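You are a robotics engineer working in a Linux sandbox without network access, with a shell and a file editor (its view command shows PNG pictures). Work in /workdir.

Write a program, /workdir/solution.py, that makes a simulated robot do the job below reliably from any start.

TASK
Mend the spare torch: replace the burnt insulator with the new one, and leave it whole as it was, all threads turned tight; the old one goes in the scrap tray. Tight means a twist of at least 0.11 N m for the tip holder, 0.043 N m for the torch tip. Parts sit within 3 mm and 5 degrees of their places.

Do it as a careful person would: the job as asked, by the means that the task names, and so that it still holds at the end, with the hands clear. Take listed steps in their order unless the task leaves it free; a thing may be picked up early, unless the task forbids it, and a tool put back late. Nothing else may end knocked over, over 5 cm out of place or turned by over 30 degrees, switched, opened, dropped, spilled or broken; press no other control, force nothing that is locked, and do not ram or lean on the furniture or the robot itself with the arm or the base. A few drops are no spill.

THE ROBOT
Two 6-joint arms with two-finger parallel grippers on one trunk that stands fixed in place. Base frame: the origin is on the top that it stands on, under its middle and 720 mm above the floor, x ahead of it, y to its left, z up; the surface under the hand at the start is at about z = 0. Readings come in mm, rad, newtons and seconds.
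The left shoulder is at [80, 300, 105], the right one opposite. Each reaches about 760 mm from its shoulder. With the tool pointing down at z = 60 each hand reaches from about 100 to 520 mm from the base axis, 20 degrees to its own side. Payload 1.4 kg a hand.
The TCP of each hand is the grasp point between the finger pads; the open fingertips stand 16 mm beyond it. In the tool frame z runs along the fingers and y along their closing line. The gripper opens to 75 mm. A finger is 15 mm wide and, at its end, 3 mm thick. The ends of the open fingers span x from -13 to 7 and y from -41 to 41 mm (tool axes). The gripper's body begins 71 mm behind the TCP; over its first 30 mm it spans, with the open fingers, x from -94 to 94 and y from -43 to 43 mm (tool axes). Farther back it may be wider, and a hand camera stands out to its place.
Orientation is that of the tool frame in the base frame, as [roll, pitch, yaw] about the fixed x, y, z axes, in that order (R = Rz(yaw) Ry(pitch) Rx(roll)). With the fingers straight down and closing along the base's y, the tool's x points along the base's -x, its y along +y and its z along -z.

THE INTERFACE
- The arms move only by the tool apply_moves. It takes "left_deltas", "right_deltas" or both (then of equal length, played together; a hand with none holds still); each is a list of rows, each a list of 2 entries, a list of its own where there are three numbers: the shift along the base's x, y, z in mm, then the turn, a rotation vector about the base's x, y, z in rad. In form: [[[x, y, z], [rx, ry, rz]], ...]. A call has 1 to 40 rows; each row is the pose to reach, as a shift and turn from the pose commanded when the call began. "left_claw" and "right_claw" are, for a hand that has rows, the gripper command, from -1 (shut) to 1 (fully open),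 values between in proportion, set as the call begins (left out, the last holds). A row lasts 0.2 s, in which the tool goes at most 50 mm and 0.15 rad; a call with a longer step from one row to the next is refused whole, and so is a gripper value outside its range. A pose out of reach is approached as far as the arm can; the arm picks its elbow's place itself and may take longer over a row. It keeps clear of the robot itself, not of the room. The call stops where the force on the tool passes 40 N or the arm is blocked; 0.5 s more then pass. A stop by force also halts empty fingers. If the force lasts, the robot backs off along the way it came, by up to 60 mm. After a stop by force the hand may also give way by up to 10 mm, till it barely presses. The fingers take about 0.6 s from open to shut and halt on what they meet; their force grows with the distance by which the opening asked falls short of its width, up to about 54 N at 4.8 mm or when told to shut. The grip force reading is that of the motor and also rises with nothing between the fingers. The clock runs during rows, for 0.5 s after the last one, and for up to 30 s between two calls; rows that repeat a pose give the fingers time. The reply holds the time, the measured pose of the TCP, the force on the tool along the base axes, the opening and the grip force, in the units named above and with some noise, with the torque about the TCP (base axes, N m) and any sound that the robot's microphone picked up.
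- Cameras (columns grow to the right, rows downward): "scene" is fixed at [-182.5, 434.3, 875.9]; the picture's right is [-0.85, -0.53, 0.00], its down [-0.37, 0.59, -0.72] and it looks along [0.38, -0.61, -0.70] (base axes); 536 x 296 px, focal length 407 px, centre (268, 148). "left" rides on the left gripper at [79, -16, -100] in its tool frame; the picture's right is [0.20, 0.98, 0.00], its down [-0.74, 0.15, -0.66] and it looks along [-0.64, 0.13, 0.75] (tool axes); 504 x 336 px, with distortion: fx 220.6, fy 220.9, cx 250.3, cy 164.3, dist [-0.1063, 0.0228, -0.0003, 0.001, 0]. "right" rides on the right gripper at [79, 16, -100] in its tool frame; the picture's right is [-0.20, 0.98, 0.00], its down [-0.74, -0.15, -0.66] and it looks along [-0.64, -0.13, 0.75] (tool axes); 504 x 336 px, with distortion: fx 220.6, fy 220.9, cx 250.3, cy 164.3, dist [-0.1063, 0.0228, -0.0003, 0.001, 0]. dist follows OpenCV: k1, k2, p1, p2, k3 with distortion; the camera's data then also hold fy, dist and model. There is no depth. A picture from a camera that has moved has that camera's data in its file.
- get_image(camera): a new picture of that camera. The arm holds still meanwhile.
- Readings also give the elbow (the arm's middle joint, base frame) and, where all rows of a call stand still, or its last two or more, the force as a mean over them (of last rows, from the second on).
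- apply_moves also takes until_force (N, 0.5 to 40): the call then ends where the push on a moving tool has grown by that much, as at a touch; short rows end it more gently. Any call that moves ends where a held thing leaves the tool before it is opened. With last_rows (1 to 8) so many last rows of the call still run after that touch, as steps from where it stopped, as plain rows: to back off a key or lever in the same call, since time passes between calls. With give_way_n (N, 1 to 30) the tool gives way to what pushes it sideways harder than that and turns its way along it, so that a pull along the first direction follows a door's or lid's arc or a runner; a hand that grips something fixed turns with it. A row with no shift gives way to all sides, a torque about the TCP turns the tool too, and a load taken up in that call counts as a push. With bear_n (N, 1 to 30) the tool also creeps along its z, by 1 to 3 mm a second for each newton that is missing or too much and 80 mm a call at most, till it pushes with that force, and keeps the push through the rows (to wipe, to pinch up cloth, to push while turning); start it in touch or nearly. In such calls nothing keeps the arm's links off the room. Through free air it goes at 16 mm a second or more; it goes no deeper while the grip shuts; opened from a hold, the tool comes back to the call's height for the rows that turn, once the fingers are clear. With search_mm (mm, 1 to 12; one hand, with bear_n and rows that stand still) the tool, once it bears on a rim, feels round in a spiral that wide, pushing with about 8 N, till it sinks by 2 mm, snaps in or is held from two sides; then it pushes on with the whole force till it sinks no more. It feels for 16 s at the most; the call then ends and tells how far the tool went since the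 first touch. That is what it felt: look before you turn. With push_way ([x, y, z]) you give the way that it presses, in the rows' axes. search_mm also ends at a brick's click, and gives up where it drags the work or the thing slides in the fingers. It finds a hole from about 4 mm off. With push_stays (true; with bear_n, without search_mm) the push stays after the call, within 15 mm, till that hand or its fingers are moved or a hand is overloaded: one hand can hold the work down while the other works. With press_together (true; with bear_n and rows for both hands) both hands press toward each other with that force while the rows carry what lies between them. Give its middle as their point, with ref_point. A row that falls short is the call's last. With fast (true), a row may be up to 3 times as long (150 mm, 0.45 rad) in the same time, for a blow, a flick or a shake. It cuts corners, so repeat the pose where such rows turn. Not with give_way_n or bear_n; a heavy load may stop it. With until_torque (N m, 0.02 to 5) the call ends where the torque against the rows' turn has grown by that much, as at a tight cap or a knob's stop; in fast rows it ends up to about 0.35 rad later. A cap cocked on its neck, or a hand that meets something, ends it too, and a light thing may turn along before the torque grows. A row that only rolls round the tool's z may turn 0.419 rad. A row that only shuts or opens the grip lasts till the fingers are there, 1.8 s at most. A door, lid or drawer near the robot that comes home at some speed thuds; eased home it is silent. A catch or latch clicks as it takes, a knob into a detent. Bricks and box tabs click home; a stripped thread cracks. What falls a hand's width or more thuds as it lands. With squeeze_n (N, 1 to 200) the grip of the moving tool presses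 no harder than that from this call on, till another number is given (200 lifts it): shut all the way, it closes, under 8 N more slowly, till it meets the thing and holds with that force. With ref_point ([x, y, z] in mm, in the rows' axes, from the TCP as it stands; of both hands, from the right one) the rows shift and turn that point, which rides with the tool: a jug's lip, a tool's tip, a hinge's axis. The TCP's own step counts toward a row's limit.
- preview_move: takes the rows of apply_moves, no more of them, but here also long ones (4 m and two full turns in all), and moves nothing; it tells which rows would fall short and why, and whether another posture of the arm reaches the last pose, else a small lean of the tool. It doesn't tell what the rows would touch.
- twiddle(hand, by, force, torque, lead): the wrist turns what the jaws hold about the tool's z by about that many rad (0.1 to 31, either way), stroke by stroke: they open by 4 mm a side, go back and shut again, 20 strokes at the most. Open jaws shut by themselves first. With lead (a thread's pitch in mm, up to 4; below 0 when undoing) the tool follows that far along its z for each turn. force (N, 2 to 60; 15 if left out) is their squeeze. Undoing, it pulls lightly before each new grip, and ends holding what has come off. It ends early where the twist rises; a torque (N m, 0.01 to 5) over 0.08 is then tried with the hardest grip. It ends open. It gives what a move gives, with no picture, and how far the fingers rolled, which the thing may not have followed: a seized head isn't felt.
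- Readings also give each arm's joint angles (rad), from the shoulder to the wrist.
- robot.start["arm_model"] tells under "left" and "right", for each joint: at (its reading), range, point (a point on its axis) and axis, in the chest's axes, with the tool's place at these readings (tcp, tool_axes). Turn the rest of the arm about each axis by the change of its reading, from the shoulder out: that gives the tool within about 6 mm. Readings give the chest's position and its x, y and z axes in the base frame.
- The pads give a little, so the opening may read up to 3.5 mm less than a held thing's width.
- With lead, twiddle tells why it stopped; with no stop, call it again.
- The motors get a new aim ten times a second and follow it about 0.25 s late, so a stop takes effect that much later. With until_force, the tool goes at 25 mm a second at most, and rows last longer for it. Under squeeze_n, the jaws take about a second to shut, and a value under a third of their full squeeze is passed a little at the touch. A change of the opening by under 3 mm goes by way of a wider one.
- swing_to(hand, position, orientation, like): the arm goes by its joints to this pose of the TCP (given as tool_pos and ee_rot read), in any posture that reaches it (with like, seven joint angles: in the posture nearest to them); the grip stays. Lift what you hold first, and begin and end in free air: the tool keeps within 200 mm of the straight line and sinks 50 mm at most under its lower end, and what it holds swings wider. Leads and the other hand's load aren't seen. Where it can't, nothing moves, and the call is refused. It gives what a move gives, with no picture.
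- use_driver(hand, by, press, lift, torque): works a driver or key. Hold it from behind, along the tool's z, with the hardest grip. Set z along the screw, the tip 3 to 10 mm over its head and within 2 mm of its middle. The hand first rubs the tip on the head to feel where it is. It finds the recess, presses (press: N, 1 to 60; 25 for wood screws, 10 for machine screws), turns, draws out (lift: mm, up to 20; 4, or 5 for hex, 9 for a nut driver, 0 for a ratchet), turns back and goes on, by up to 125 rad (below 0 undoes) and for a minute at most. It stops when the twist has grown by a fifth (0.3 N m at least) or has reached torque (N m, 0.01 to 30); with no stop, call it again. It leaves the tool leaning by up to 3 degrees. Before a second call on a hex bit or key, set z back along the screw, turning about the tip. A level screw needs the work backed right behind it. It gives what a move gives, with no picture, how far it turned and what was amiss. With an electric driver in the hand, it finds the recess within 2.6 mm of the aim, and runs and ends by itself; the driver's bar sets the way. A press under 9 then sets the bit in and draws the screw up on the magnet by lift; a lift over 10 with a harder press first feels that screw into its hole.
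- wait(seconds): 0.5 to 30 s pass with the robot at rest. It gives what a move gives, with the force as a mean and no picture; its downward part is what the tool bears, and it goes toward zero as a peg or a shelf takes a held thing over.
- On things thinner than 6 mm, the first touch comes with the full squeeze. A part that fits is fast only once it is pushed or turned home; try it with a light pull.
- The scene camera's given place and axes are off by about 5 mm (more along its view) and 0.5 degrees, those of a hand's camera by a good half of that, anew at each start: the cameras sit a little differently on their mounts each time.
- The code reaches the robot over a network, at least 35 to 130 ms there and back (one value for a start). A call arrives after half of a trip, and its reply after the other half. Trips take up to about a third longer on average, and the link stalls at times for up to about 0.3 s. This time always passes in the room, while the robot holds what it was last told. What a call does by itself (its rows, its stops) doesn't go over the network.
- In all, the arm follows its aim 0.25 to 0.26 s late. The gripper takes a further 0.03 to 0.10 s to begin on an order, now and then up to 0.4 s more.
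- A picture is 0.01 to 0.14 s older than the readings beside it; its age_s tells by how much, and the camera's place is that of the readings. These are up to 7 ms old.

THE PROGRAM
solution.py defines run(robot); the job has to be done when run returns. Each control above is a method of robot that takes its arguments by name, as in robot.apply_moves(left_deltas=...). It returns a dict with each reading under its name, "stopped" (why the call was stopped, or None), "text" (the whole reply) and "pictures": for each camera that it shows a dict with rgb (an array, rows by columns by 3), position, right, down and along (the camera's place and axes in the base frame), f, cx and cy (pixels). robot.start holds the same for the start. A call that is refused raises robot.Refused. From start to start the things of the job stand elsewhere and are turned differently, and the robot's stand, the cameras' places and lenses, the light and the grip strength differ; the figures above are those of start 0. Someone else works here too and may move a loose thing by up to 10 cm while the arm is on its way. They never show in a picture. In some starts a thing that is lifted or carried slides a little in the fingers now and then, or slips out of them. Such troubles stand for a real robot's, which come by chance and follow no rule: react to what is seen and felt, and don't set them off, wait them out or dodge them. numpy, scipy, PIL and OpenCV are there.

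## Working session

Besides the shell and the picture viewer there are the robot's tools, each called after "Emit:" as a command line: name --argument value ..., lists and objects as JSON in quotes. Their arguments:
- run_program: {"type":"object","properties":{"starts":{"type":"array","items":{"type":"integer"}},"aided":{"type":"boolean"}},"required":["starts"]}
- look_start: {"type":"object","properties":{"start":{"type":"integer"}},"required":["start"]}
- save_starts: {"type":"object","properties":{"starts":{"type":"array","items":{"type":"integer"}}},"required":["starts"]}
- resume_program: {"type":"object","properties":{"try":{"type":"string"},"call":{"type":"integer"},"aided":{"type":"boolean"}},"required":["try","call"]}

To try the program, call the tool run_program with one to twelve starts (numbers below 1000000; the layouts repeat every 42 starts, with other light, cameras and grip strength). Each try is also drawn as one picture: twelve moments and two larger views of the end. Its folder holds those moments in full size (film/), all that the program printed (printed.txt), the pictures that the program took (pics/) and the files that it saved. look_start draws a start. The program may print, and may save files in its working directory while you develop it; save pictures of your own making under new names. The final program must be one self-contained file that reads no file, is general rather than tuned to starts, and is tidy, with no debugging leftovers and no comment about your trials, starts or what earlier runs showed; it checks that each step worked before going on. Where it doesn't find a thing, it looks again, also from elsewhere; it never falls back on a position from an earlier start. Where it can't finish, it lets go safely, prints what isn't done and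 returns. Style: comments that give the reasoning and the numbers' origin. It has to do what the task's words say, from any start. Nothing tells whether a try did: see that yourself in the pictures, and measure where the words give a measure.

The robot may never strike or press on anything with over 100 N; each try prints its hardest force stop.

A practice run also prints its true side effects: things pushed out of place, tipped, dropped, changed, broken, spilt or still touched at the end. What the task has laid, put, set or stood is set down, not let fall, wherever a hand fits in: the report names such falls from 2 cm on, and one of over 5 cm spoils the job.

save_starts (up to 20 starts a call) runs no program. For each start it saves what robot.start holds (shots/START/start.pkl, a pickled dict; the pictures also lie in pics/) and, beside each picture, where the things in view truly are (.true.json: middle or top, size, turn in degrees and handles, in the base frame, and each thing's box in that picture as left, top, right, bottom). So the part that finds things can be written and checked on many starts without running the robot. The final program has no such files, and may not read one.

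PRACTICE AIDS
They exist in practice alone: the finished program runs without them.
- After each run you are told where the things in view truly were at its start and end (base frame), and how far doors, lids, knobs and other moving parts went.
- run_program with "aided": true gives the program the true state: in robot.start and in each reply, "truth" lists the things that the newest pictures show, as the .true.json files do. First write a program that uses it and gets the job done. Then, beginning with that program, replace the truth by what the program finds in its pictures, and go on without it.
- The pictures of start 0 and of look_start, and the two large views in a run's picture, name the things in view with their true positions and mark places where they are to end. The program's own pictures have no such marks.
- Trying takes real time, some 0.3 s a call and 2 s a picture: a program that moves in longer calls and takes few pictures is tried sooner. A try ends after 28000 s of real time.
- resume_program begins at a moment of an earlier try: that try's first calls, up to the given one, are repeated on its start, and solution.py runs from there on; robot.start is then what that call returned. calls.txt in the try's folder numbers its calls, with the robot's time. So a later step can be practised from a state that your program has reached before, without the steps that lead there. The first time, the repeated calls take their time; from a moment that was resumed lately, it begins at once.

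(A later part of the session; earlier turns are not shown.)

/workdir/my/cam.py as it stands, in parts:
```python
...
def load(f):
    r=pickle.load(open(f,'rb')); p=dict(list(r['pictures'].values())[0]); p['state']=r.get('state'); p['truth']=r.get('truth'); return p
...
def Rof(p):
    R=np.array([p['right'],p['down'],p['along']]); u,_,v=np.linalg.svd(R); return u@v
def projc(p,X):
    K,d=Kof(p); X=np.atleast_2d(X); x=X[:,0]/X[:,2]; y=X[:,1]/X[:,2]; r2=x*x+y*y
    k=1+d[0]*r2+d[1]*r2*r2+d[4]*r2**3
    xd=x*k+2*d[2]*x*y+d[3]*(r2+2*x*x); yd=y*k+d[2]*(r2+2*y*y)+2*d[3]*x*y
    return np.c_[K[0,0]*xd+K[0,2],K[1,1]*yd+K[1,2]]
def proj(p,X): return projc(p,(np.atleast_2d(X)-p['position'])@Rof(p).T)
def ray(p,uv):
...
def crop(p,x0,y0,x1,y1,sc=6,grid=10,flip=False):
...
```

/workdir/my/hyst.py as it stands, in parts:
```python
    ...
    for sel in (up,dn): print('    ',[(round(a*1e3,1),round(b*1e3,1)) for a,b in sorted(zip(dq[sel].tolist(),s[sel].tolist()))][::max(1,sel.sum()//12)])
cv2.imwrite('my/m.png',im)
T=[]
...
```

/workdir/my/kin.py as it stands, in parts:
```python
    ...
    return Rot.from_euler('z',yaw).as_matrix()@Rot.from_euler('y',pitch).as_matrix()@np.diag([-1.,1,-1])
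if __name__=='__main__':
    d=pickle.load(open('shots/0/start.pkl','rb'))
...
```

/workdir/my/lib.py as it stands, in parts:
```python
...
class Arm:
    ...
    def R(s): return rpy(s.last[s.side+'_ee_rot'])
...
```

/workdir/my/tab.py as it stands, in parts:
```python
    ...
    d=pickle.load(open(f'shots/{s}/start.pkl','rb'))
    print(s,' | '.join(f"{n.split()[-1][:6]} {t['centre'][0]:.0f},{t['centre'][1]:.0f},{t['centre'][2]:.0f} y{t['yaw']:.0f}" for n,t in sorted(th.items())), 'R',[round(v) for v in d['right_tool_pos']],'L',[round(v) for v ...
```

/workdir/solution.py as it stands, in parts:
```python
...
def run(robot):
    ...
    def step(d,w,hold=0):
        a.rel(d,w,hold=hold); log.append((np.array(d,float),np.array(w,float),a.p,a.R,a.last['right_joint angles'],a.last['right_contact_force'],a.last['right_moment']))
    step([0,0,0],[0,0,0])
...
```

View /workdir/my/m2.png

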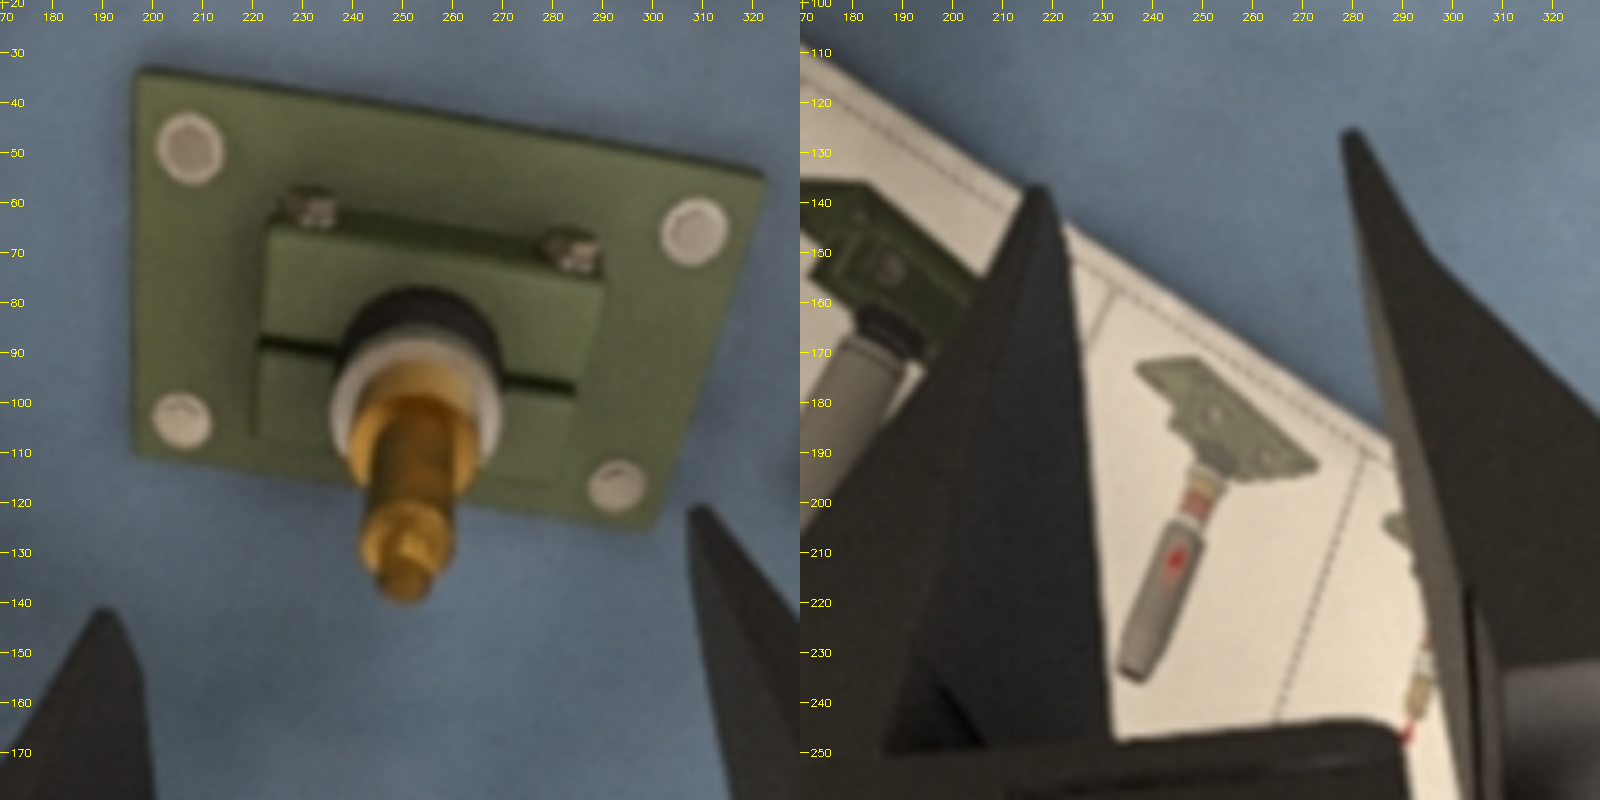

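```bash
cd /workdir; mkdir -p src; cat > my/ba.py <<'E'
import sys; sys.path.insert(0,'/workdir/my')
from cam import *
from scipy.ndimage import map_coordinates, gaussian_filter
from scipy.optimize import least_squares
def ringv(r,z,n=48,c=(0,0),ph=0):
    a=np.arange(n)*2*np.pi/n+ph; return np.c_[c[0]+r*np.cos(a),c[1]+r*np.sin(a),np.full(n,z)]
def lathe(*rz,n=48,c=(0,0),ph=0): return np.vstack([ringv(r,z,n,c,ph) for r,z in rz])
def box(x,y,z0,z1): return np.array([[i*x,j*y,z] for z in (z0,z1) for i in(-1,1) for j in(-1,1)],float)
def balance(rgb):
    f=rgb.astype(np.float32); m=(f[...,2]>f[...,0]*1.12)&(f[...,2]>f[...,1])&(f[...,1]>f[...,0])&(f[...,2]>60)
    return f*(np.array([95,112,130])/np.median(f[m],0)).astype(np.float32)
def samples(p,pieces,R,t,step=1.5,margin=1.5):
    """pieces: list of (verts,key); returns (piece idx, a, b, frac, normal)"""
    hulls=[];out=[]
    for V,key in pieces:
        X=V@R.T+t; uv=(X[:,:2]/X[:,2:]*p['f']).astype(np.float32)
        h=cv2.convexHull(uv,returnPoints=False,clockwise=False)[:,0]; hulls.append((h,uv[h].astype(float)))
    for i,((V,key),(h,poly)) in enumerate(zip(pieces,hulls)):
        if key is None: continue
        e=np.roll(poly,-1,0)-poly; L=np.linalg.norm(e,axis=1); cum=np.r_[0,np.cumsum(L)]
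        s=np.arange(step/2,cum[-1],step); k=np.searchsorted(cum,s)-1; fr=(s-cum[k])/L[k]
        uv=poly[k]+e[k]*fr[:,None]; keep=np.ones(len(s),bool)
        for j,(_,pj) in enumerate(hulls):
            if j==i or (j<i and not (pieces[j][1] is key)): continue
            ej=np.roll(pj,-1,0)-pj; nj=np.c_[ej[:,1],-ej[:,0]]/np.linalg.norm(ej,axis=1)[:,None]
            d=(uv@nj.T-(pj*nj).sum(1)).max(1); keep&=d>margin
        a,b=h[k],h[(k+1)%len(h)]
        za,zb=(V[a]@R[2]+t[2]),(V[b]@R[2]+t[2]); fr=fr*za/(fr*za+(1-fr)*zb)
        out.append((i,a[keep],b[keep],fr[keep]))
    return out
def pts(pieces,S):
    P=np.vstack([pieces[i][0][a]*(1-f[:,None])+pieces[i][0][b]*f[:,None] for i,a,b,f in S])
    T=np.vstack([pieces[i][0][b]-pieces[i][0][a] for i,a,b,f in S]); T/=np.linalg.norm(T,axis=1)[:,None]
    K=np.vstack([np.tile(pieces[i][1],(len(a),1)) for i,a,b,f in S]); I=np.concatenate([np.full(len(a),i) for i,a,b,f in S])
    return P,T,K,I
def edges(p,uv,n,K,reach):
    s=np.arange(-reach-1.5,reach+1.51,0.5); XY=uv[:,None]+n[:,None]*s[None,:,None]
    prof=sum(map_coordinates(p['im'][...,c],[XY[...,1],XY[...,0]],order=1,mode='nearest')*K[:,c:c+1] for c in range(3))
    g=prof[:,4:]-prof[:,:-4]; ss=s[2:-2]
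    k=np.argmax((g*np.exp(-0.5*(ss/(reach*1.2))**2))[:,1:-1],1)+1; r=np.arange(len(k))
    for _ in range(2):
        k=np.clip(k+(g[r,k+1]>g[r,k])-(g[r,k-1]>g[r,k]).astype(int),1,g.shape[1]-2)
    a,b,c=g[r,k-1],g[r,k],g[r,k+1]; ok=(b>=a)&(b>=c)&(b>6)
    off=ss[k]+0.25*(a-c)/np.minimum(a-2*b+c,-1e-6)
    ok&=(uv[:,0]>3)&(uv[:,1]>3)&(uv[:,0]<500)&(uv[:,1]<332)
    return np.where(ok,off,0),np.where(ok,np.minimum(b/20,1),0)
def prep(p):
    p['im']=gaussian_filter(balance(p['rgb']),(0.6,0.6,0)); return p
def draw(p,uv,obs,w,box_=None,sc=5):
    x0,y0=np.maximum(uv.min(0)-8,0).astype(int); x1,y1=(uv.max(0)+8).astype(int)
    if box_: x0,y0,x1,y1=box_
    im=crop(p,x0,y0,x1,y1,sc,grid=0).copy()
    for a,b,ww in zip(uv,obs,w):
        A=((a-[x0,y0]+.5)*sc).astype(int); B=((b-[x0,y0]+.5)*sc).astype(int)
        cv2.circle(im,tuple(map(int,A)),1,(0,255,0) if ww>0 else (0,0,255),-1)
        if ww>0: cv2.line(im,tuple(map(int,A)),tuple(map(int,B)),(255,0,255))
    return im[::-1,::-1]
def tile(ims,cols):
    h=max(i.shape[0] for i in ims); w=max(i.shape[1] for i in ims)
    ims=[cv2.copyMakeBorder(np.ascontiguousarray(i),0,h-i.shape[0],0,w-i.shape[1],0) for i in ims]
    while len(ims)%cols: ims.append(ims[0]*0)
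    return np.vstack([np.hstack(ims[i:i+cols]) for i in range(0,len(ims),cols)])
def bundle(views,model,par,free,reaches,sig=(5,5,5,.05,.05,.05),verbose=True):
    """views carry R,t (object->camera)."""
    for reach,shape in reaches:
        data=[]
        for p in views:
            pc=model(par,p); S=samples(p,pc,p['R'],p['t']); P,T,K,I=pts(pc,S)
            uv=projc(p,P@p['R'].T+p['t']); d=projc(p,(P+T*.01)@p['R'].T+p['t'])-uv; n=np.c_[d[:,1],-d[:,0]]; n/=np.linalg.norm(n,axis=1)[:,None]
            off,w=edges(p,uv,n,K,reach); data.append((S,uv+n*off[:,None],n,w)); p['dbg']=(uv,uv+n*off[:,None],w); p['res']=(off,w,I)
        fr=free if shape else []
        N=6*len(views)+len(fr)
        for it in range(3):
            H=np.zeros((N,N)); g=np.zeros(N)
            for v,(p,(S,obs,n,w)) in enumerate(zip(views,data)):
                def res(par,x):
                    P=pts(model(par,p),S)[0]; P=P+x[:3]+np.cross(x[3:],P)
                    return ((projc(p,P@p['R'].T+p['t'])-obs)*n).sum(1)
                r=res(par,np.zeros(6)); J=np.zeros((len(r),N))
                for k in range(6): J[:,6*v+k]=(res(par,np.eye(6)[k]*1e-4)-r)/1e-4
                for k,nm in enumerate(fr): J[:,6*len(views)+k]=(res({**par,nm:par[nm]+1e-3},np.zeros(6))-r)/1e-3
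                ww=w/(1+(r/(0.25*reach))**2)
                H+=J.T@(J*ww[:,None]); g+=J.T@(r*ww)
                H[6*v:6*v+6,6*v:6*v+6]+=np.diag(1/np.array(sig)**2)*(reach**2/4)
            H[6*len(views):,6*len(views):]+=np.eye(len(fr))*0.5
            x=-np.linalg.solve(H,g)
            for v,p in enumerate(views):
                p['t']=p['t']+p['R']@x[6*v:6*v+3]; p['R']=p['R']@Rot.from_rotvec(x[6*v+3:6*v+6]).as_matrix()
            for k,nm in enumerate(fr): par[nm]+=x[6*len(views)+k]
        if verbose and shape: print(reach,{k:round(float(par[k]),2) for k in free})
    return par
GREEN=np.array([-.65,0,1.]); SCREW=np.array([0,0,-1.]); BRASS=np.array([-.3,0,1.]); GREY=np.array([0,0,-1.])
def fingers(p):
    o=p['state']['right_opening']/2; Rt=Rot.from_euler('xyz',p['state']['right_ee_rot']).as_matrix(); out=[]
    for sg in(-1,1):
        V=np.array([[x,sg*(o+y),z] for z,xs,th in[(19,(-6,6),6),(-55,(-22,22),38)] for x in xs for y in(-3,th)],float)
        W=V@Rt.T+p['state']['right_tool_pos']; C=(W-p['position'])@Rof(p).T
        out.append(((C-p['t'])@p['R'],None))
    return out
def torch(a,p):
    pc=[(box(a['W'],a['L'],0,a['T']),GREEN)]
    pc+=[(ringv(a['rs'],a['hs'],c=(i*a['sx'],j*a['sy'])),SCREW.copy()) for i in(-1,1) for j in(-1,1)]
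    pc+=[(box(26,33,6,26),None),(lathe((17,20),(17,36),(15,50)),None)]
    pc+=[(lathe((a['r3'],a['z30']),(a['r3'],a['z3']-.5),(a['r3']-.5,a['z3'])),BRASS),(lathe((a['r2'],a['z3']),(a['r2'],a['z2']-.7),(a['r2']-.7,a['z2'])),BRASS),(lathe((a['r1'],a['z2']),(a['r1'],a['z1']-.5),(a['r1']-.5,a['z1'])),BRASS)]
    return pc+fingers(p)
if __name__=='__main__':
    import glob
    fs=sorted(glob.glob('runs/010_start1/v*.pkl'))+[f'runs/009_start1/{n}.pkl' for n in 'qrs']
    views=[]
    for f in fs:
        p=prep(load(f)); p['R']=Rof(p); p['t']=Rof(p)@(np.array([215,-53,0])-p['position']); views.append(p)
    par=dict(W=40.,L=60.,T=6.,rs=6.,hs=7.,sx=30.,sy=50.,r3=11.,z30=50.,z3=62.,r2=6.5,z2=91.,r1=4.,z1=100.)
    bundle(views,torch,par,['L','T','rs','hs','sx','sy','r3','z30','z3','r2','z2','r1','z1'],[(6,0),(4,0),(3,0),(2.5,1),(2,1),(1.5,1),(1.5,1),(1.5,1)])
    for p in views:
        Rw=Rof(p).T@p['R']; off,w,I=p['res']
        print((Rof(p).T@(p['t']+p['R']@[0,0,100])+p['position']).round(2),np.degrees(Rot.from_matrix(Rw).as_rotvec()).round(2),np.sqrt((off**2*w).sum()/w.sum()).round(2),np.array(p['state']['right_joint angles']))
    cv2.imwrite('my/m.png',tile([draw(p,*p['dbg'],sc=4) for p in [views[i] for i in (0,1,4,8,9,14)]],3))
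E
python3 my/ba.py
```

```text
2.5 {'L': 59.99, 'T': 4.75, 'rs': 5.82, 'hs': 7.33, 'sx': 28.0, 'sy': 47.96, 'r3': 10.74, 'z30': 47.93, 'z3': 61.08, 'r2': 6.72, 'z2': 89.36, 'r1': 3.84, 'z1': 98.13}
2 {'L': 59.93, 'T': 3.9, 'rs': 6.12, 'hs': 6.59, 'sx': 27.91, 'sy': 47.84, 'r3': 10.72, 'z30': 46.92, 'z3': 60.05, 'r2': 6.74, 'z2': 88.27, 'r1': 3.82, 'z1': 97.04}
1.5 {'L': 59.91, 'T': 3.56, 'rs': 6.12, 'hs': 6.27, 'sx': 27.89, 'sy': 47.81, 'r3': 10.72, 'z30': 46.63, 'z3': 59.67, 'r2': 6.73, 'z2': 87.91, 'r1': 3.82, 'z1': 96.71}
1.5 {'L': 59.91, 'T': 3.44, 'rs': 6.12, 'hs': 6.17, 'sx': 27.89, 'sy': 47.81, 'r3': 10.72, 'z30': 46.47, 'z3': 59.49, 'r2': 6.74, 'z2': 87.75, 'r1': 3.82, 'z1': 96.53}
1.5 {'L': 59.9, 'T': 3.47, 'rs': 6.12, 'hs': 6.2, 'sx': 27.89, 'sy': 47.8, 'r3': 10.72, 'z30': 46.52, 'z3': 59.54, 'r2': 6.74, 'z2': 87.76, 'r1': 3.82, 'z1': 96.57}
[214.78 -52.79 102.11] [1.1  1.21 1.6 ] 0.21 [ 1.012  0.244  0.     1.552  1.367  1.573 -0.04 ]
[216.9  -54.19 101.61] [1.43 1.16 1.18] 0.28 [0.937 0.216 0.    1.588 1.354 1.576 0.548]
[215.42 -55.21 101.94] [1.52 0.96 1.13] 0.2 [0.876 0.115 0.    1.717 1.316 1.581 1.225]
[214.66 -50.62 101.34] [1.39 1.39 1.96] 0.26 [ 1.061  0.208  0.     1.602  1.319  1.559 -0.585]
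[213.12 -49.71 101.37] [1.45 1.2  1.82] 0.24 [ 1.159  0.126  0.     1.726  1.319  1.562 -1.283]
[216.9  -53.   101.46] [1.1  1.26 1.09] 0.24 [ 1.035  0.298  0.     1.487  1.351  1.576 -0.112]
[217.85 -53.95 101.94] [1.19 1.62 1.29] 0.28 [ 1.012  0.391  0.     1.358  1.384  1.576 -0.021]
[216.88 -49.85 102.89] [1.25 0.94 1.55] 0.24 [ 1.    -0.117  0.     1.936  1.089  1.569 -0.007]
[219.47 -49.47 103.58] [1.19 0.36 1.46] 0.24 [ 1.    -0.12   0.     1.972  0.771  1.55  -0.031]
[218.62 -52.48 103.63] [0.65 0.65 1.54] 0.34 [ 1.035 -0.094  0.     1.962  0.829  1.862  0.562]
[216.72 -45.91 102.93] [-3.6   0.44  0.32] 0.6 [ 1.005 -0.054  0.     1.873  0.983  1.344 -0.621]
[216.46 -52.16 101.91] [1.09 1.34 1.35] 0.19 [ 1.007  0.227  0.     1.468  1.417  1.531 -0.112]
[216.15 -52.07 101.12] [1.45 1.39 1.4 ] 0.23 [ 1.028  0.258  0.     1.52   1.391  1.592 -0.012]
[217.07 -52.63 101.75] [1.42 1.11 1.39] 0.23 [ 1.009  0.246  0.     1.696  1.187  1.557 -0.04 ]
[217.25 -52.69 101.31] [1.29 0.96 1.47] 0.26 [ 1.007  0.244  0.     1.787  1.072  1.567 -0.044]
```

View /workdir/my/m.png

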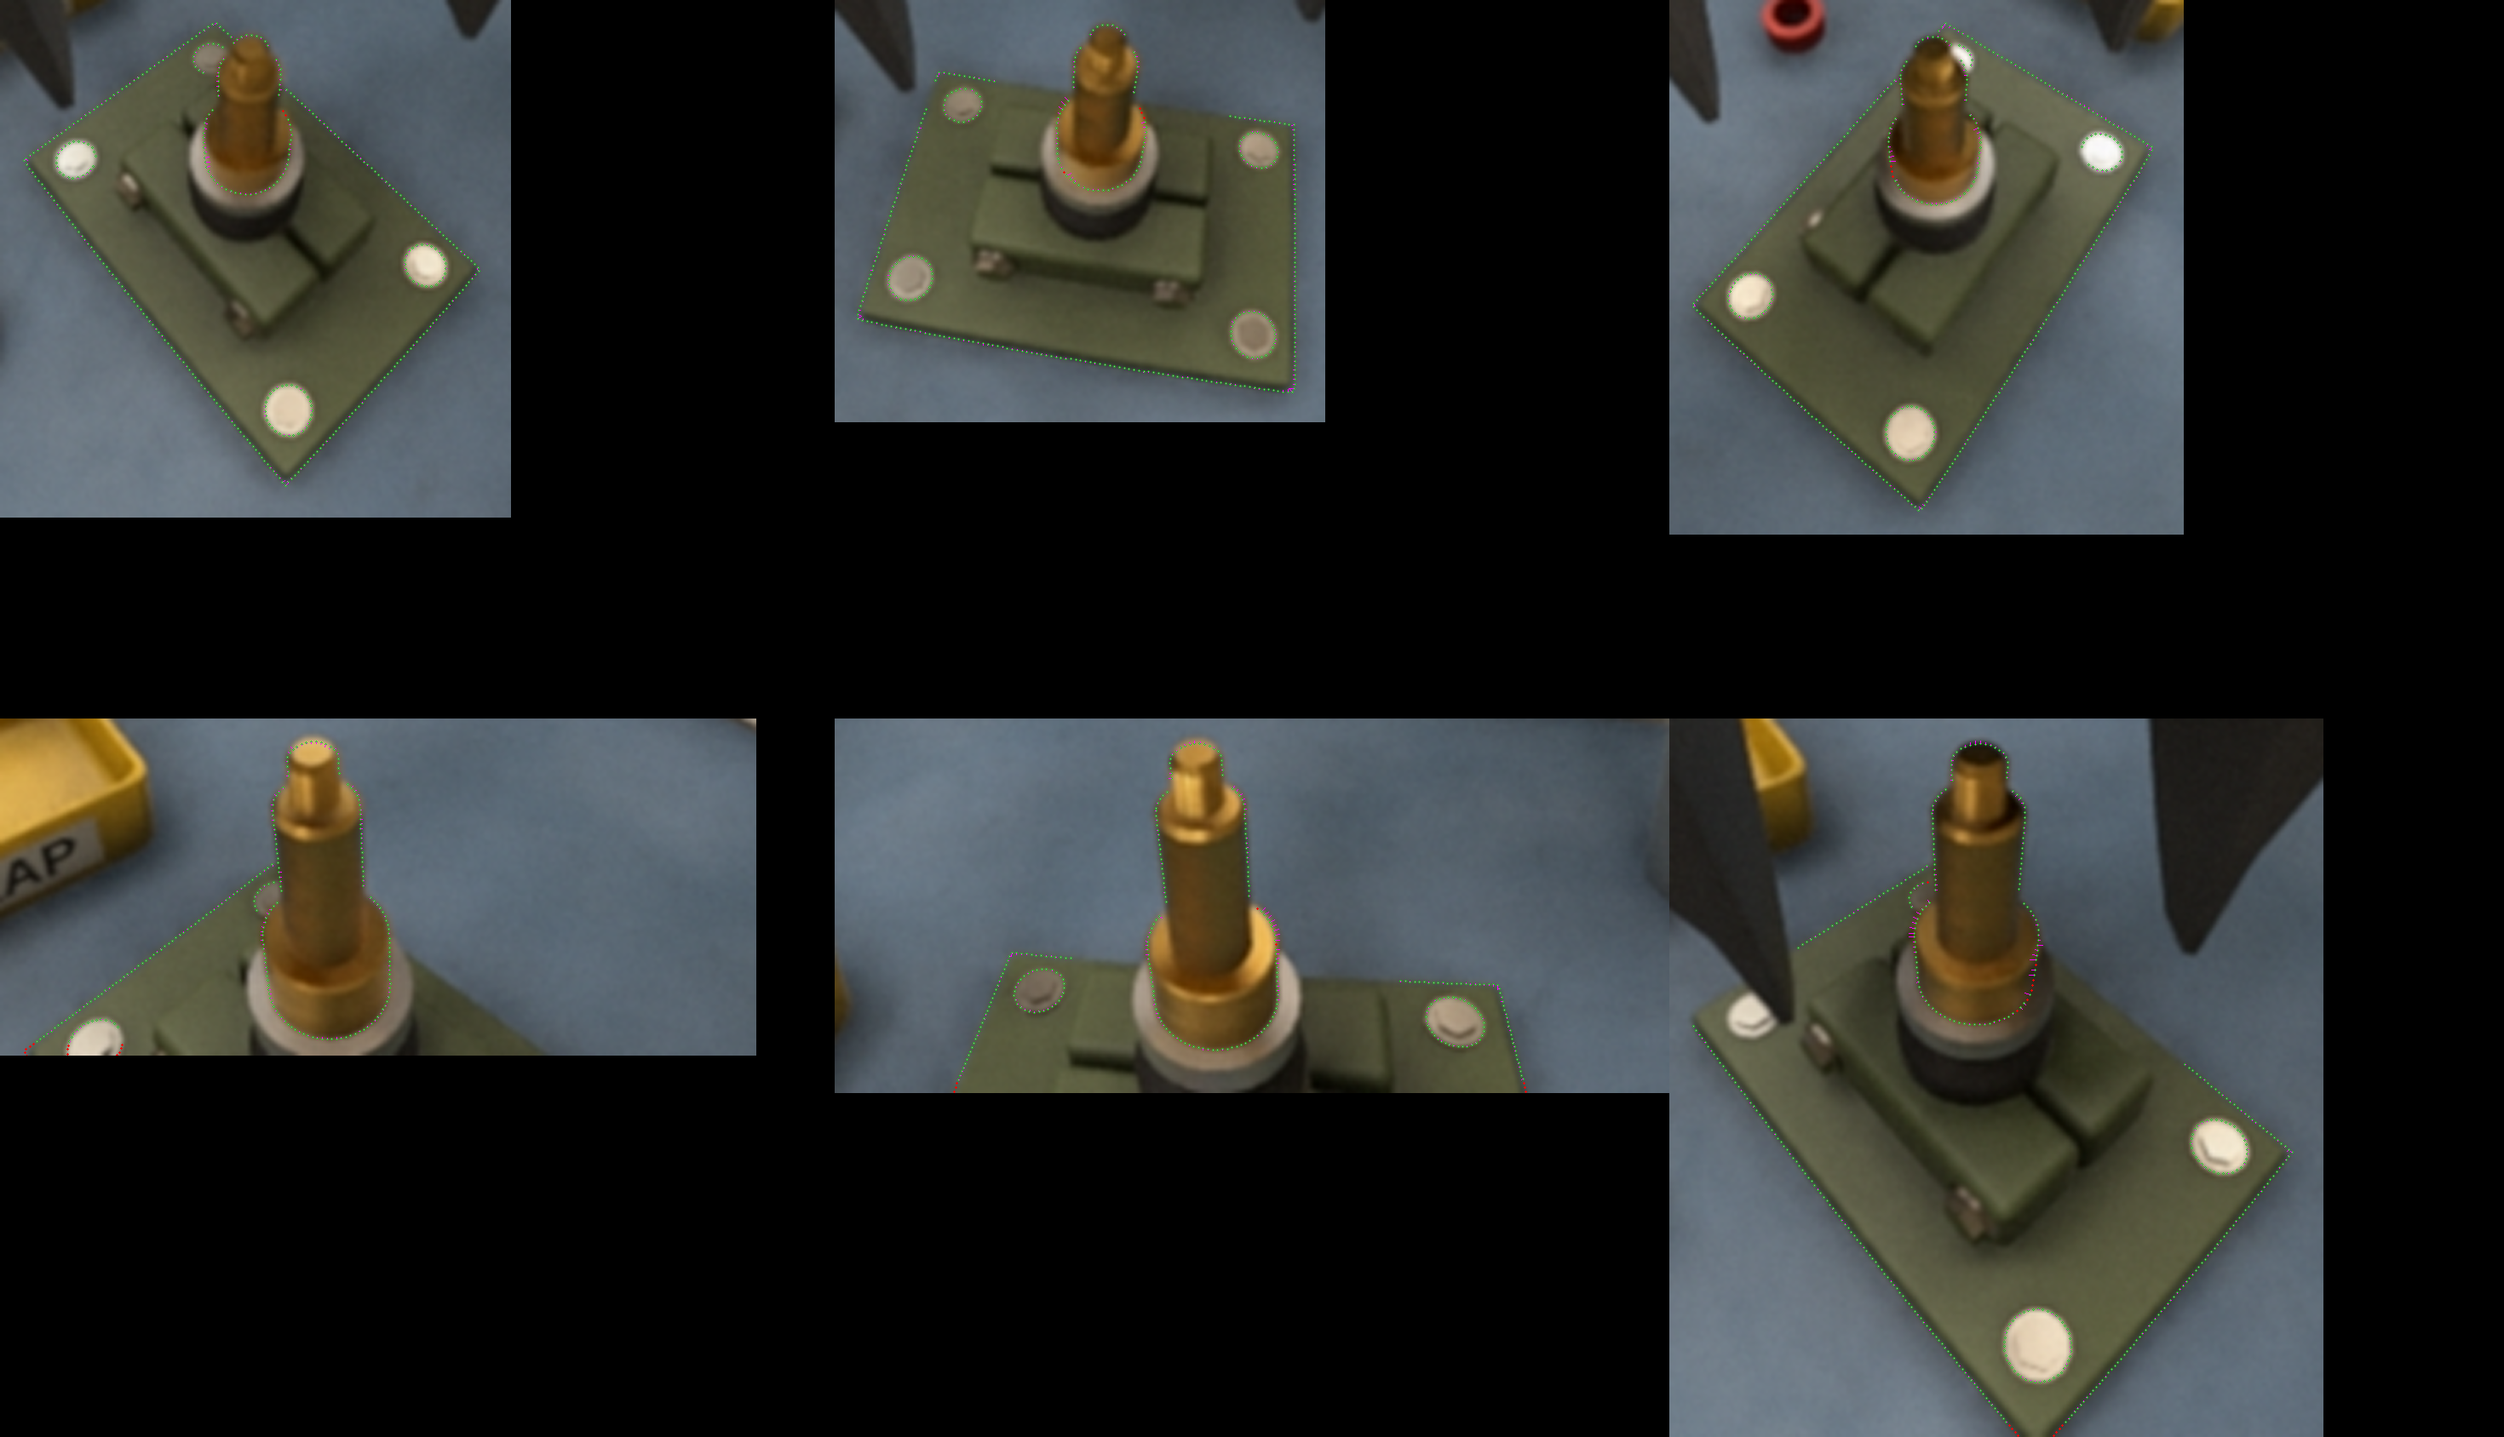

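```bash
cd /workdir; cat > my/ba_f.py <<'E'
import sys; sys.path.insert(0,'/workdir/my')
from ba import *
import os,glob
DARK=np.array([-.5,0,1.])
def fing(a,p):
    o=p['open']/2; pcs=[]
    for sg in(-1,1):
        V=np.array([[sg*x,sg*(o+y+a['y0']),z] for z,xs,th in[(a['zt'],(a['xa'],a['xb']),a['t0']),(a['zk'],(a['xa2'],a['xb2']),a['t1'])] for x in xs for y in(0,th)],float)
        pcs.append((V,DARK.copy()))
    for sg in(-1,1):
        V=np.array([[sg*x,sg*(o+y),z] for z,xs,th in[(a['zk']+2,(-9,9),9),(-55,(-24,24),38)] for x in xs for y in(-1,th)],float)
        pcs.append((V,None))
    return pcs
def mount(p,side,st):
    Rt=Rot.from_euler('xyz',st[side+'_ee_rot']).as_matrix()
    sg=1 if side=='right' else -1
    Rm=np.array([[-0.203*sg,0.979,0],[-0.739,-0.153*sg,-0.656],[-0.643,-0.133*sg,0.754]]); u,_,v=np.linalg.svd(Rm); Rm=u@v
    p['R']=Rm; p['t']=-Rm@np.array([78.55,16.1*sg,-100.5]); p['open']=st[side+'_opening']; p['nom']=(Rm,p['t'].copy()); p['side']=side
    return prep(p)
views=[]; acc={'left':[],'right':[]}
for s in sorted(int(x) for x in os.listdir('shots')):
    d=pickle.load(open(f'shots/{s}/start.pkl','rb'))
    for side in ['left','right']:
        p=dict(d['pictures'][side]); Rt=Rot.from_euler('xyz',d[side+'_ee_rot']).as_matrix()
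        acc[side].append(np.r_[Rt.T@(p['position']-d[side+'_tool_pos']),(Rof(p)@Rt).ravel()])
        p['name']=f'{s}{side}'; views.append(mount(p,side,d))
for side in acc: print(side,np.mean(acc[side],0).round(4))
par=dict(zt=16.,zk=-8.,xa=-3.,xb=3.,xa2=-6.5,xb2=6.5,t0=2.,t1=5.,y0=0.)
# coarse shift
def coarse(p):
    pc=fing(par,p); S=samples(p,pc,p['R'],p['t']); P,T,K,I=pts(pc,S)
    f=p['im']@DARK; best=None
    for dx in np.arange(-6,6.1,1):
      for dy in np.arange(-6,6.1,1):
       for dz in (-4,0,4):
        t=p['t']+[dx,dy,dz]; uv=projc(p,P@p['R'].T+t); d=projc(p,(P+T*.01)@p['R'].T+t)-uv; n=np.c_[d[:,1],-d[:,0]]; n/=np.linalg.norm(n,axis=1)[:,None]
        a=uv+n*1.5; b=uv-n*1.5
        sc=np.clip(map_coordinates(f,[a[:,1],a[:,0]],order=1)-map_coordinates(f,[b[:,1],b[:,0]],order=1),-30,30).mean()
        if best is None or sc>best[0]: best=(sc,t)
    p['t']=best[1]; return best[0]
views=[p for p in views if coarse(p)>18]; print(len(views))
for f in ['g1','g0.5','g0']:
    p=load(f'runs/010_start1/{f}.pkl'); p['name']=f; views.append(mount(p,'right',p['state']))
for f in ['009_start1/f','009_start1/q','009_start1/k','009_start1/e','007_start1/j']:
    p=load(f'runs/{f}.pkl'); p['name']=f; views.append(mount(p,'right',p['state']))
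bundle(views,fing,par,['xa','xb','xa2','xb2','t0','t1'],[(4,0),(3,1),(2,1),(1.5,1),(1.5,1),(1.5,1)],sig=(5,5,5,1e-5,1e-5,1e-5))
off={'left':[],'right':[]}
for p in views:
    c=-p['R'].T@p['t']+p['nom'][0].T@p['nom'][1]; o,w,I=p['res']
    if p['name'][0] in 'g0' and not p['name'].startswith(('0l','0r')) or p['name']=='1right': print(p['name'],c.round(2),np.sqrt((o**2*w).sum()/w.sum()).round(2),w.mean().round(2))
    else: off[p['side']].append(c)
for s in off: print(s,len(off[s]),np.mean(off[s],0).round(2),np.std(off[s],0).round(2),np.abs(off[s]).max(0).round(1))
cv2.imwrite('my/m.png',tile([draw(p,*p['dbg'],sc=5) for p in [views[i] for i in (0,2,8,-1,-3,-6)]],2))
E
python3 my/ba_f.py
```

```text
left [ 78.8335 -16.265  -99.158    0.2029   0.9792   0.      -0.7385   0.1531
  -0.6566  -0.643    0.1332   0.7542]
right [  78.6243   16.265  -100.4493   -0.2028    0.9792    0.       -0.7385
   -0.1529   -0.6567   -0.643    -0.1332    0.7541]
66
3 {'xa': -4.48, 'xb': 4.33, 'xa2': -6.96, 'xb2': 6.83, 't0': 2.81, 't1': 5.49}
2 {'xa': -5.57, 'xb': 5.44, 'xa2': -6.98, 'xb2': 6.9, 't0': 2.77, 't1': 6.02}
1.5 {'xa': -6.15, 'xb': 6.01, 'xa2': -7.19, 'xb2': 7.12, 't0': 2.74, 't1': 6.24}
1.5 {'xa': -6.52, 'xb': 6.37, 'xa2': -7.5, 'xb2': 7.43, 't0': 2.73, 't1': 6.26}
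1.5 {'xa': -6.79, 'xb': 6.66, 'xa2': -7.77, 'xb2': 7.71, 't0': 2.72, 't1': 6.25}
1right [ 2.47  1.11 -3.23] 0.39 0.85
g1 [ 2.7   1.07 -3.5 ] 0.46 0.59
g0.5 [ 2.42  1.05 -3.04] 0.31 0.79
g0 [ 2.25  0.96 -2.65] 0.35 0.94
009_start1/f [ 1.83  0.91 -2.12] 0.36 0.89
009_start1/q [ 2.54  1.14 -3.25] 0.31 0.78
009_start1/k [ 2.05  0.96 -2.36] 0.45 0.67
009_start1/e [ 1.79  0.92 -2.08] 0.26 0.9
007_start1/j [ 2.39  0.99 -3.1 ] 0.5 0.55
left 39 [0.7  0.58 0.93] [2.35 1.91 2.8 ] [5.2 4.  6.6]
right 26 [1.13 0.35 1.23] [1.81 1.73 2.89] [5.  4.4 5.8]
```

View /workdir/my/m.png

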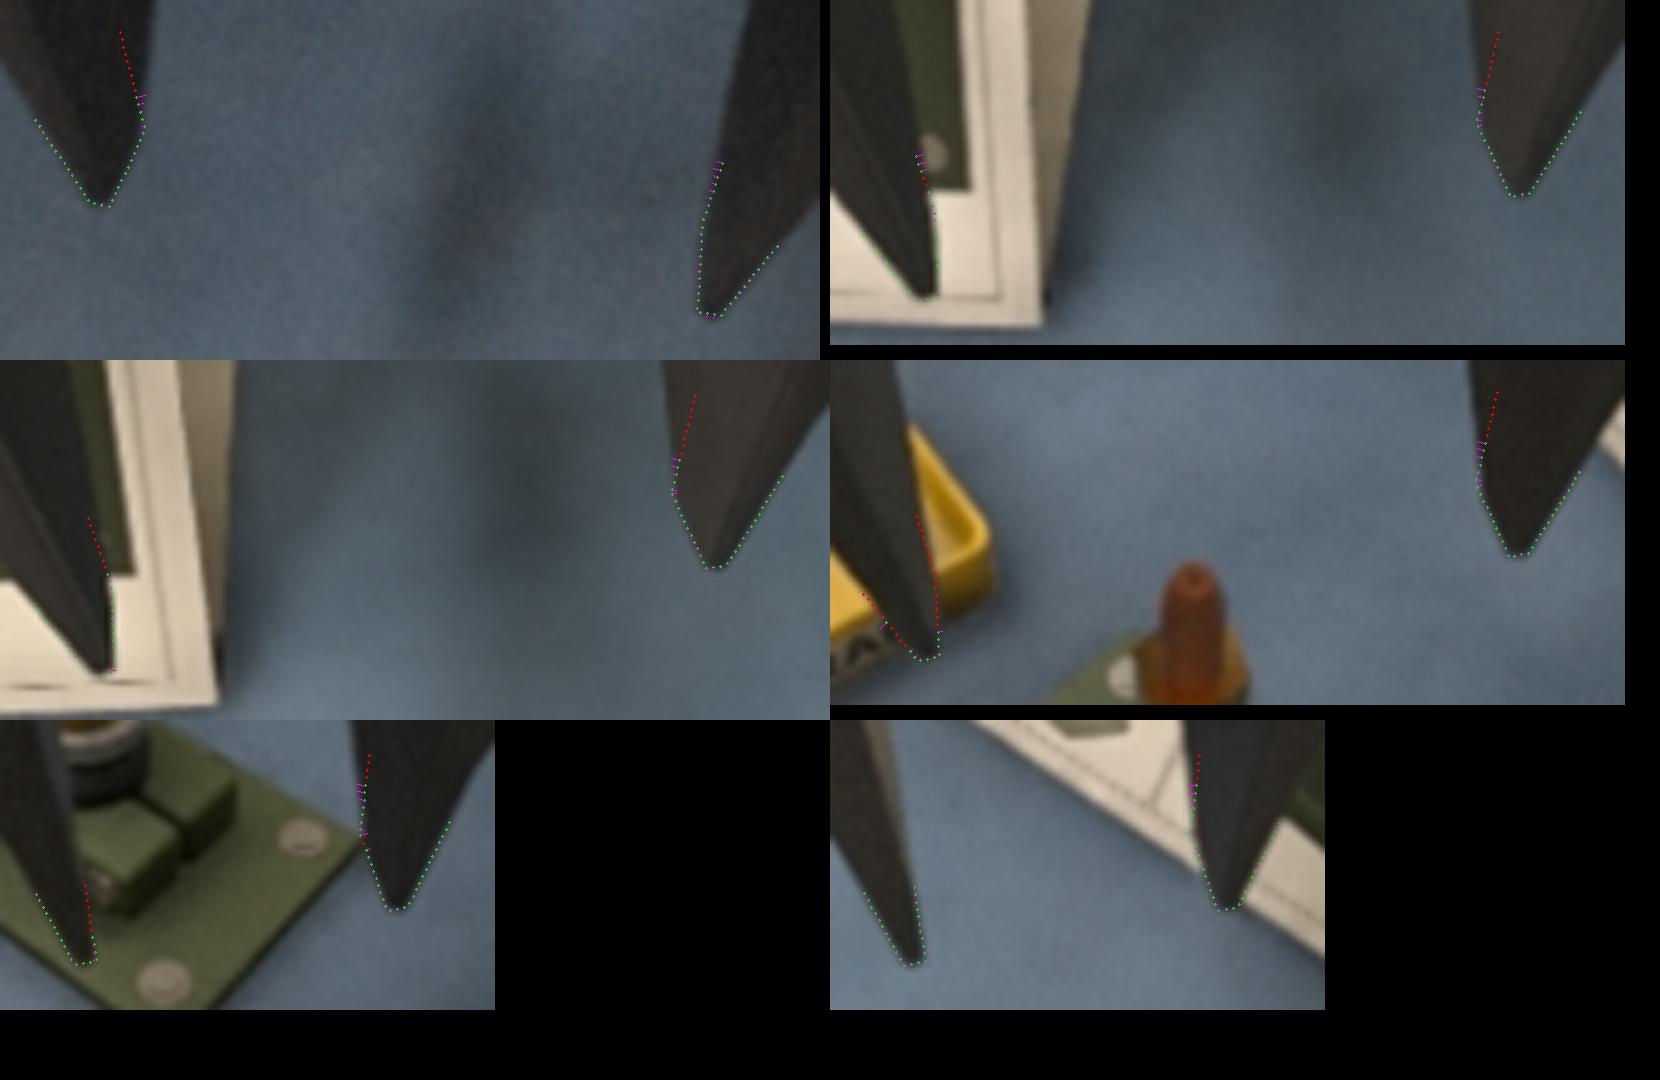

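```bash
cd /workdir; python3 - <<'E'
import re
s=open('my/ba_f.py').read()
a=s.index('def fing'); b=s.index('def mount')
s=s[:a]+'''def fing(a,p):
    o=p['open']/2; pcs=[]
    for sg in(-1,1):
        V=np.array([[x*w,sg*(o+y+a['y0']),z] for z,w,th in[(a['zt'],a['w0'],a['t0']),(a['zk'],a['w1'],a['t1'])] for x in (-1,1) for y in(0,th)],float)
        pcs.append((V,DARK.copy()))
    for sg in(-1,1):
        V=np.array([[x,sg*(o+y),z] for z,xs,th in[(a['zk']+3,(-12,12),12),(-55,(-24,24),38)] for x in xs for y in(-3,th)],float)
        pcs.append((V,None))
    return pcs
'''+s[b:]
s=s.replace("par=dict(zt=16.,zk=-8.,xa=-3.,xb=3.,xa2=-6.5,xb2=6.5,t0=2.,t1=5.,y0=0.)","par=dict(zt=16.,zk=-10.,w0=7.,w1=9.,t0=2.8,t1=6.5,y0=float(sys.argv[1]))")
s=s.replace("['xa','xb','xa2','xb2','t0','t1']","['w0','w1','t0','t1']").replace("(1.5,1),(1.5,1),(1.5,1)]","(1.5,1),(1.5,1),(1.5,1),(1.5,1)]")
open('my/ba_f.py','w').write(s)
E
python3 my/ba_f.py -0.2 | tail -13
```

```text
1.5 {'w0': 7.31, 'w1': 8.67, 't0': 2.67, 't1': 6.31}
1.5 {'w0': 7.26, 'w1': 8.63, 't0': 2.67, 't1': 6.29}
1right [ 2.57  1.01 -2.56] 0.45 0.94
g1 [ 2.84  0.92 -2.81] 0.37 0.57
g0.5 [ 2.36  0.93 -2.1 ] 0.4 0.82
g0 [ 1.98  0.81 -1.58] 0.35 1.0
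009_start1/f [ 1.5   0.72 -0.84] 0.41 0.95
009_start1/q [ 2.65  1.05 -2.6 ] 0.45 0.9
009_start1/k [ 1.73  0.76 -1.1 ] 0.49 0.73
009_start1/e [ 1.42  0.73 -0.73] 0.38 0.94
007_start1/j [ 2.46  0.9  -2.4 ] 0.49 0.6
left 42 [0.63 0.64 1.75] [2.34 1.85 2.75] [5.3 3.8 7.3]
right 30 [0.87 0.12 2.02] [2.22 1.73 3.03] [5.  4.3 6.8]
```

View /workdir/my/m.png

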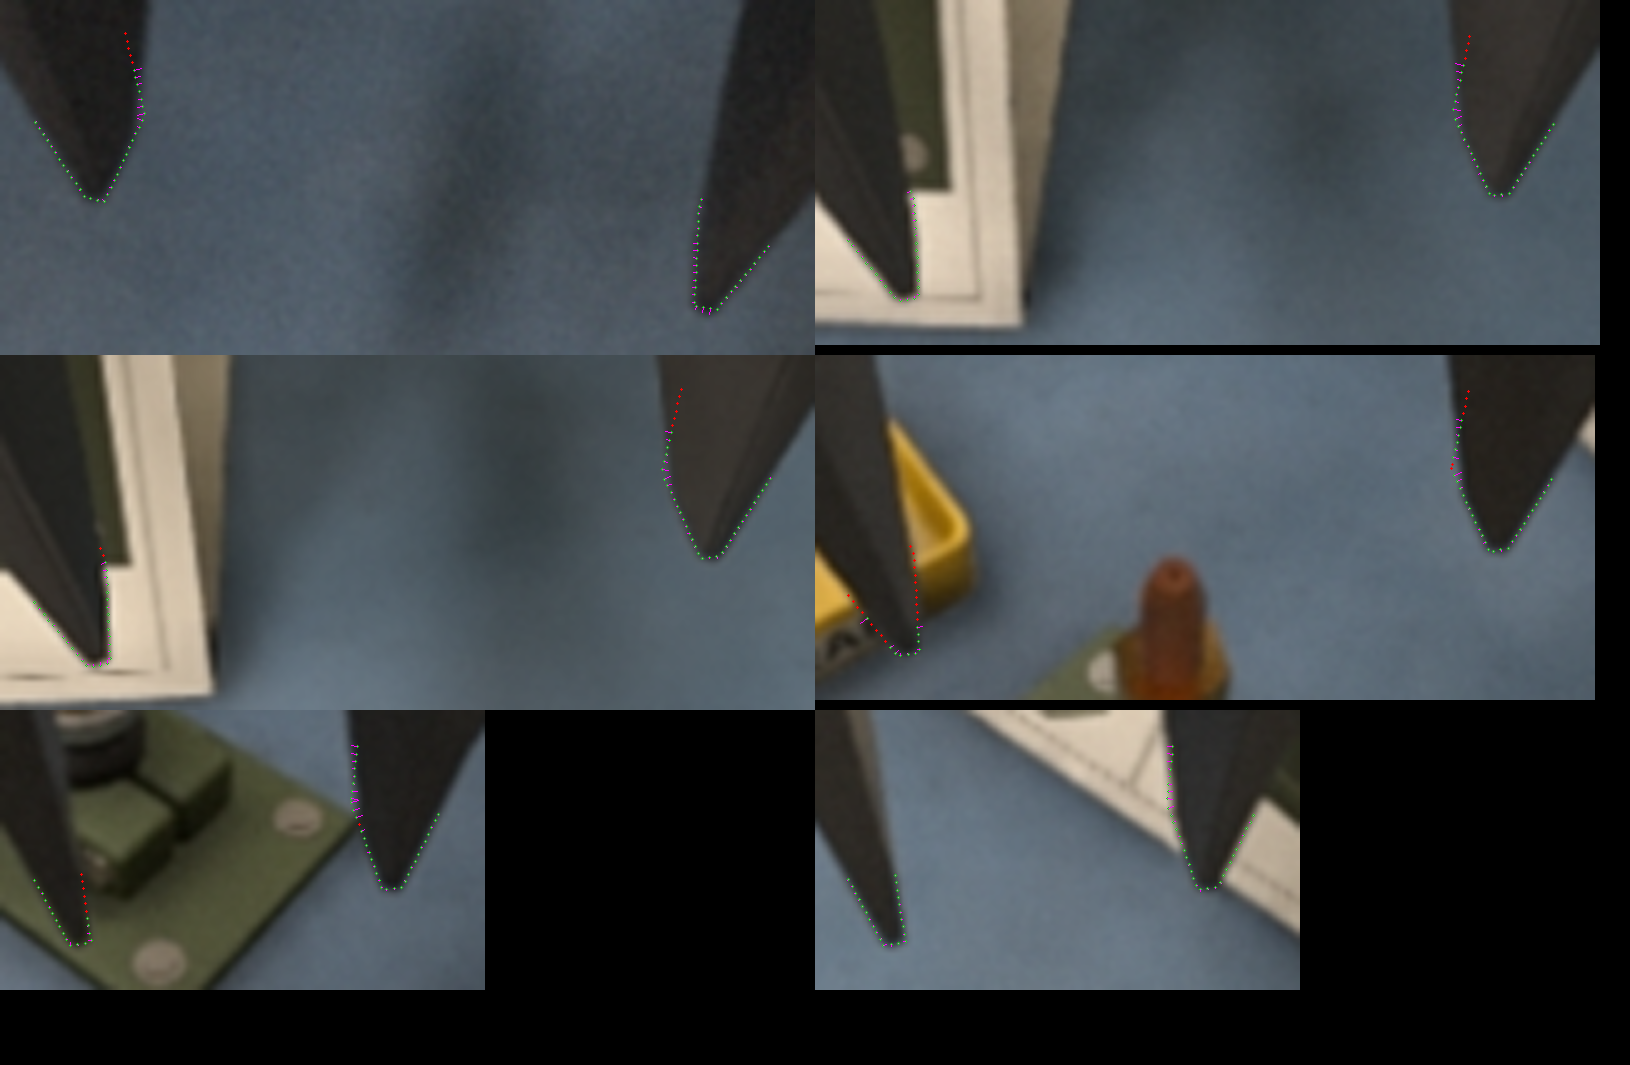

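```bash
cd /workdir; python3 - <<'E'
s=open('my/ba_f.py').read()
s=s.replace("[(a['zt'],a['w0'],a['t0']),(a['zk'],a['w1'],a['t1'])]","[(a['zt'],a['w0'],a['t0']),(-40,a['w1'],a['t1'])]").replace("w1=9.,t0=2.8,t1=6.5","w1=18.,t0=2.8,t1=10.5")
open('my/ba_f.py','w').write(s)
E
python3 my/ba_f.py 0.2 | tail -13
```

```text
1.5 {'w0': 7.81, 'w1': 10.56, 't0': 2.7, 't1': 10.65}
1.5 {'w0': 7.72, 'w1': 10.46, 't0': 2.69, 't1': 10.66}
1right [ 3.84  1.22 -3.91] 0.38 0.92
g1 [ 4.11  1.14 -4.15] 0.32 0.52
g0.5 [ 3.85  1.18 -3.78] 0.4 0.8
g0 [ 3.93  1.15 -3.98] 0.36 1.0
009_start1/f [ 3.44  1.07 -3.27] 0.37 0.95
009_start1/q [ 3.89  1.25 -3.88] 0.37 0.92
009_start1/k [-2.87 -2.21  7.27] 0.56 0.6
009_start1/e [ 3.41  1.09 -3.27] 0.39 0.95
007_start1/j [ 3.72  1.09 -3.7 ] 0.56 0.68
left 42 [1.85 0.48 0.54] [2.37 1.88 2.79] [6.6 4.  6.2]
right 30 [1.94 0.23 1.04] [2.43 1.74 3.32] [6.3 4.5 8.1]
```

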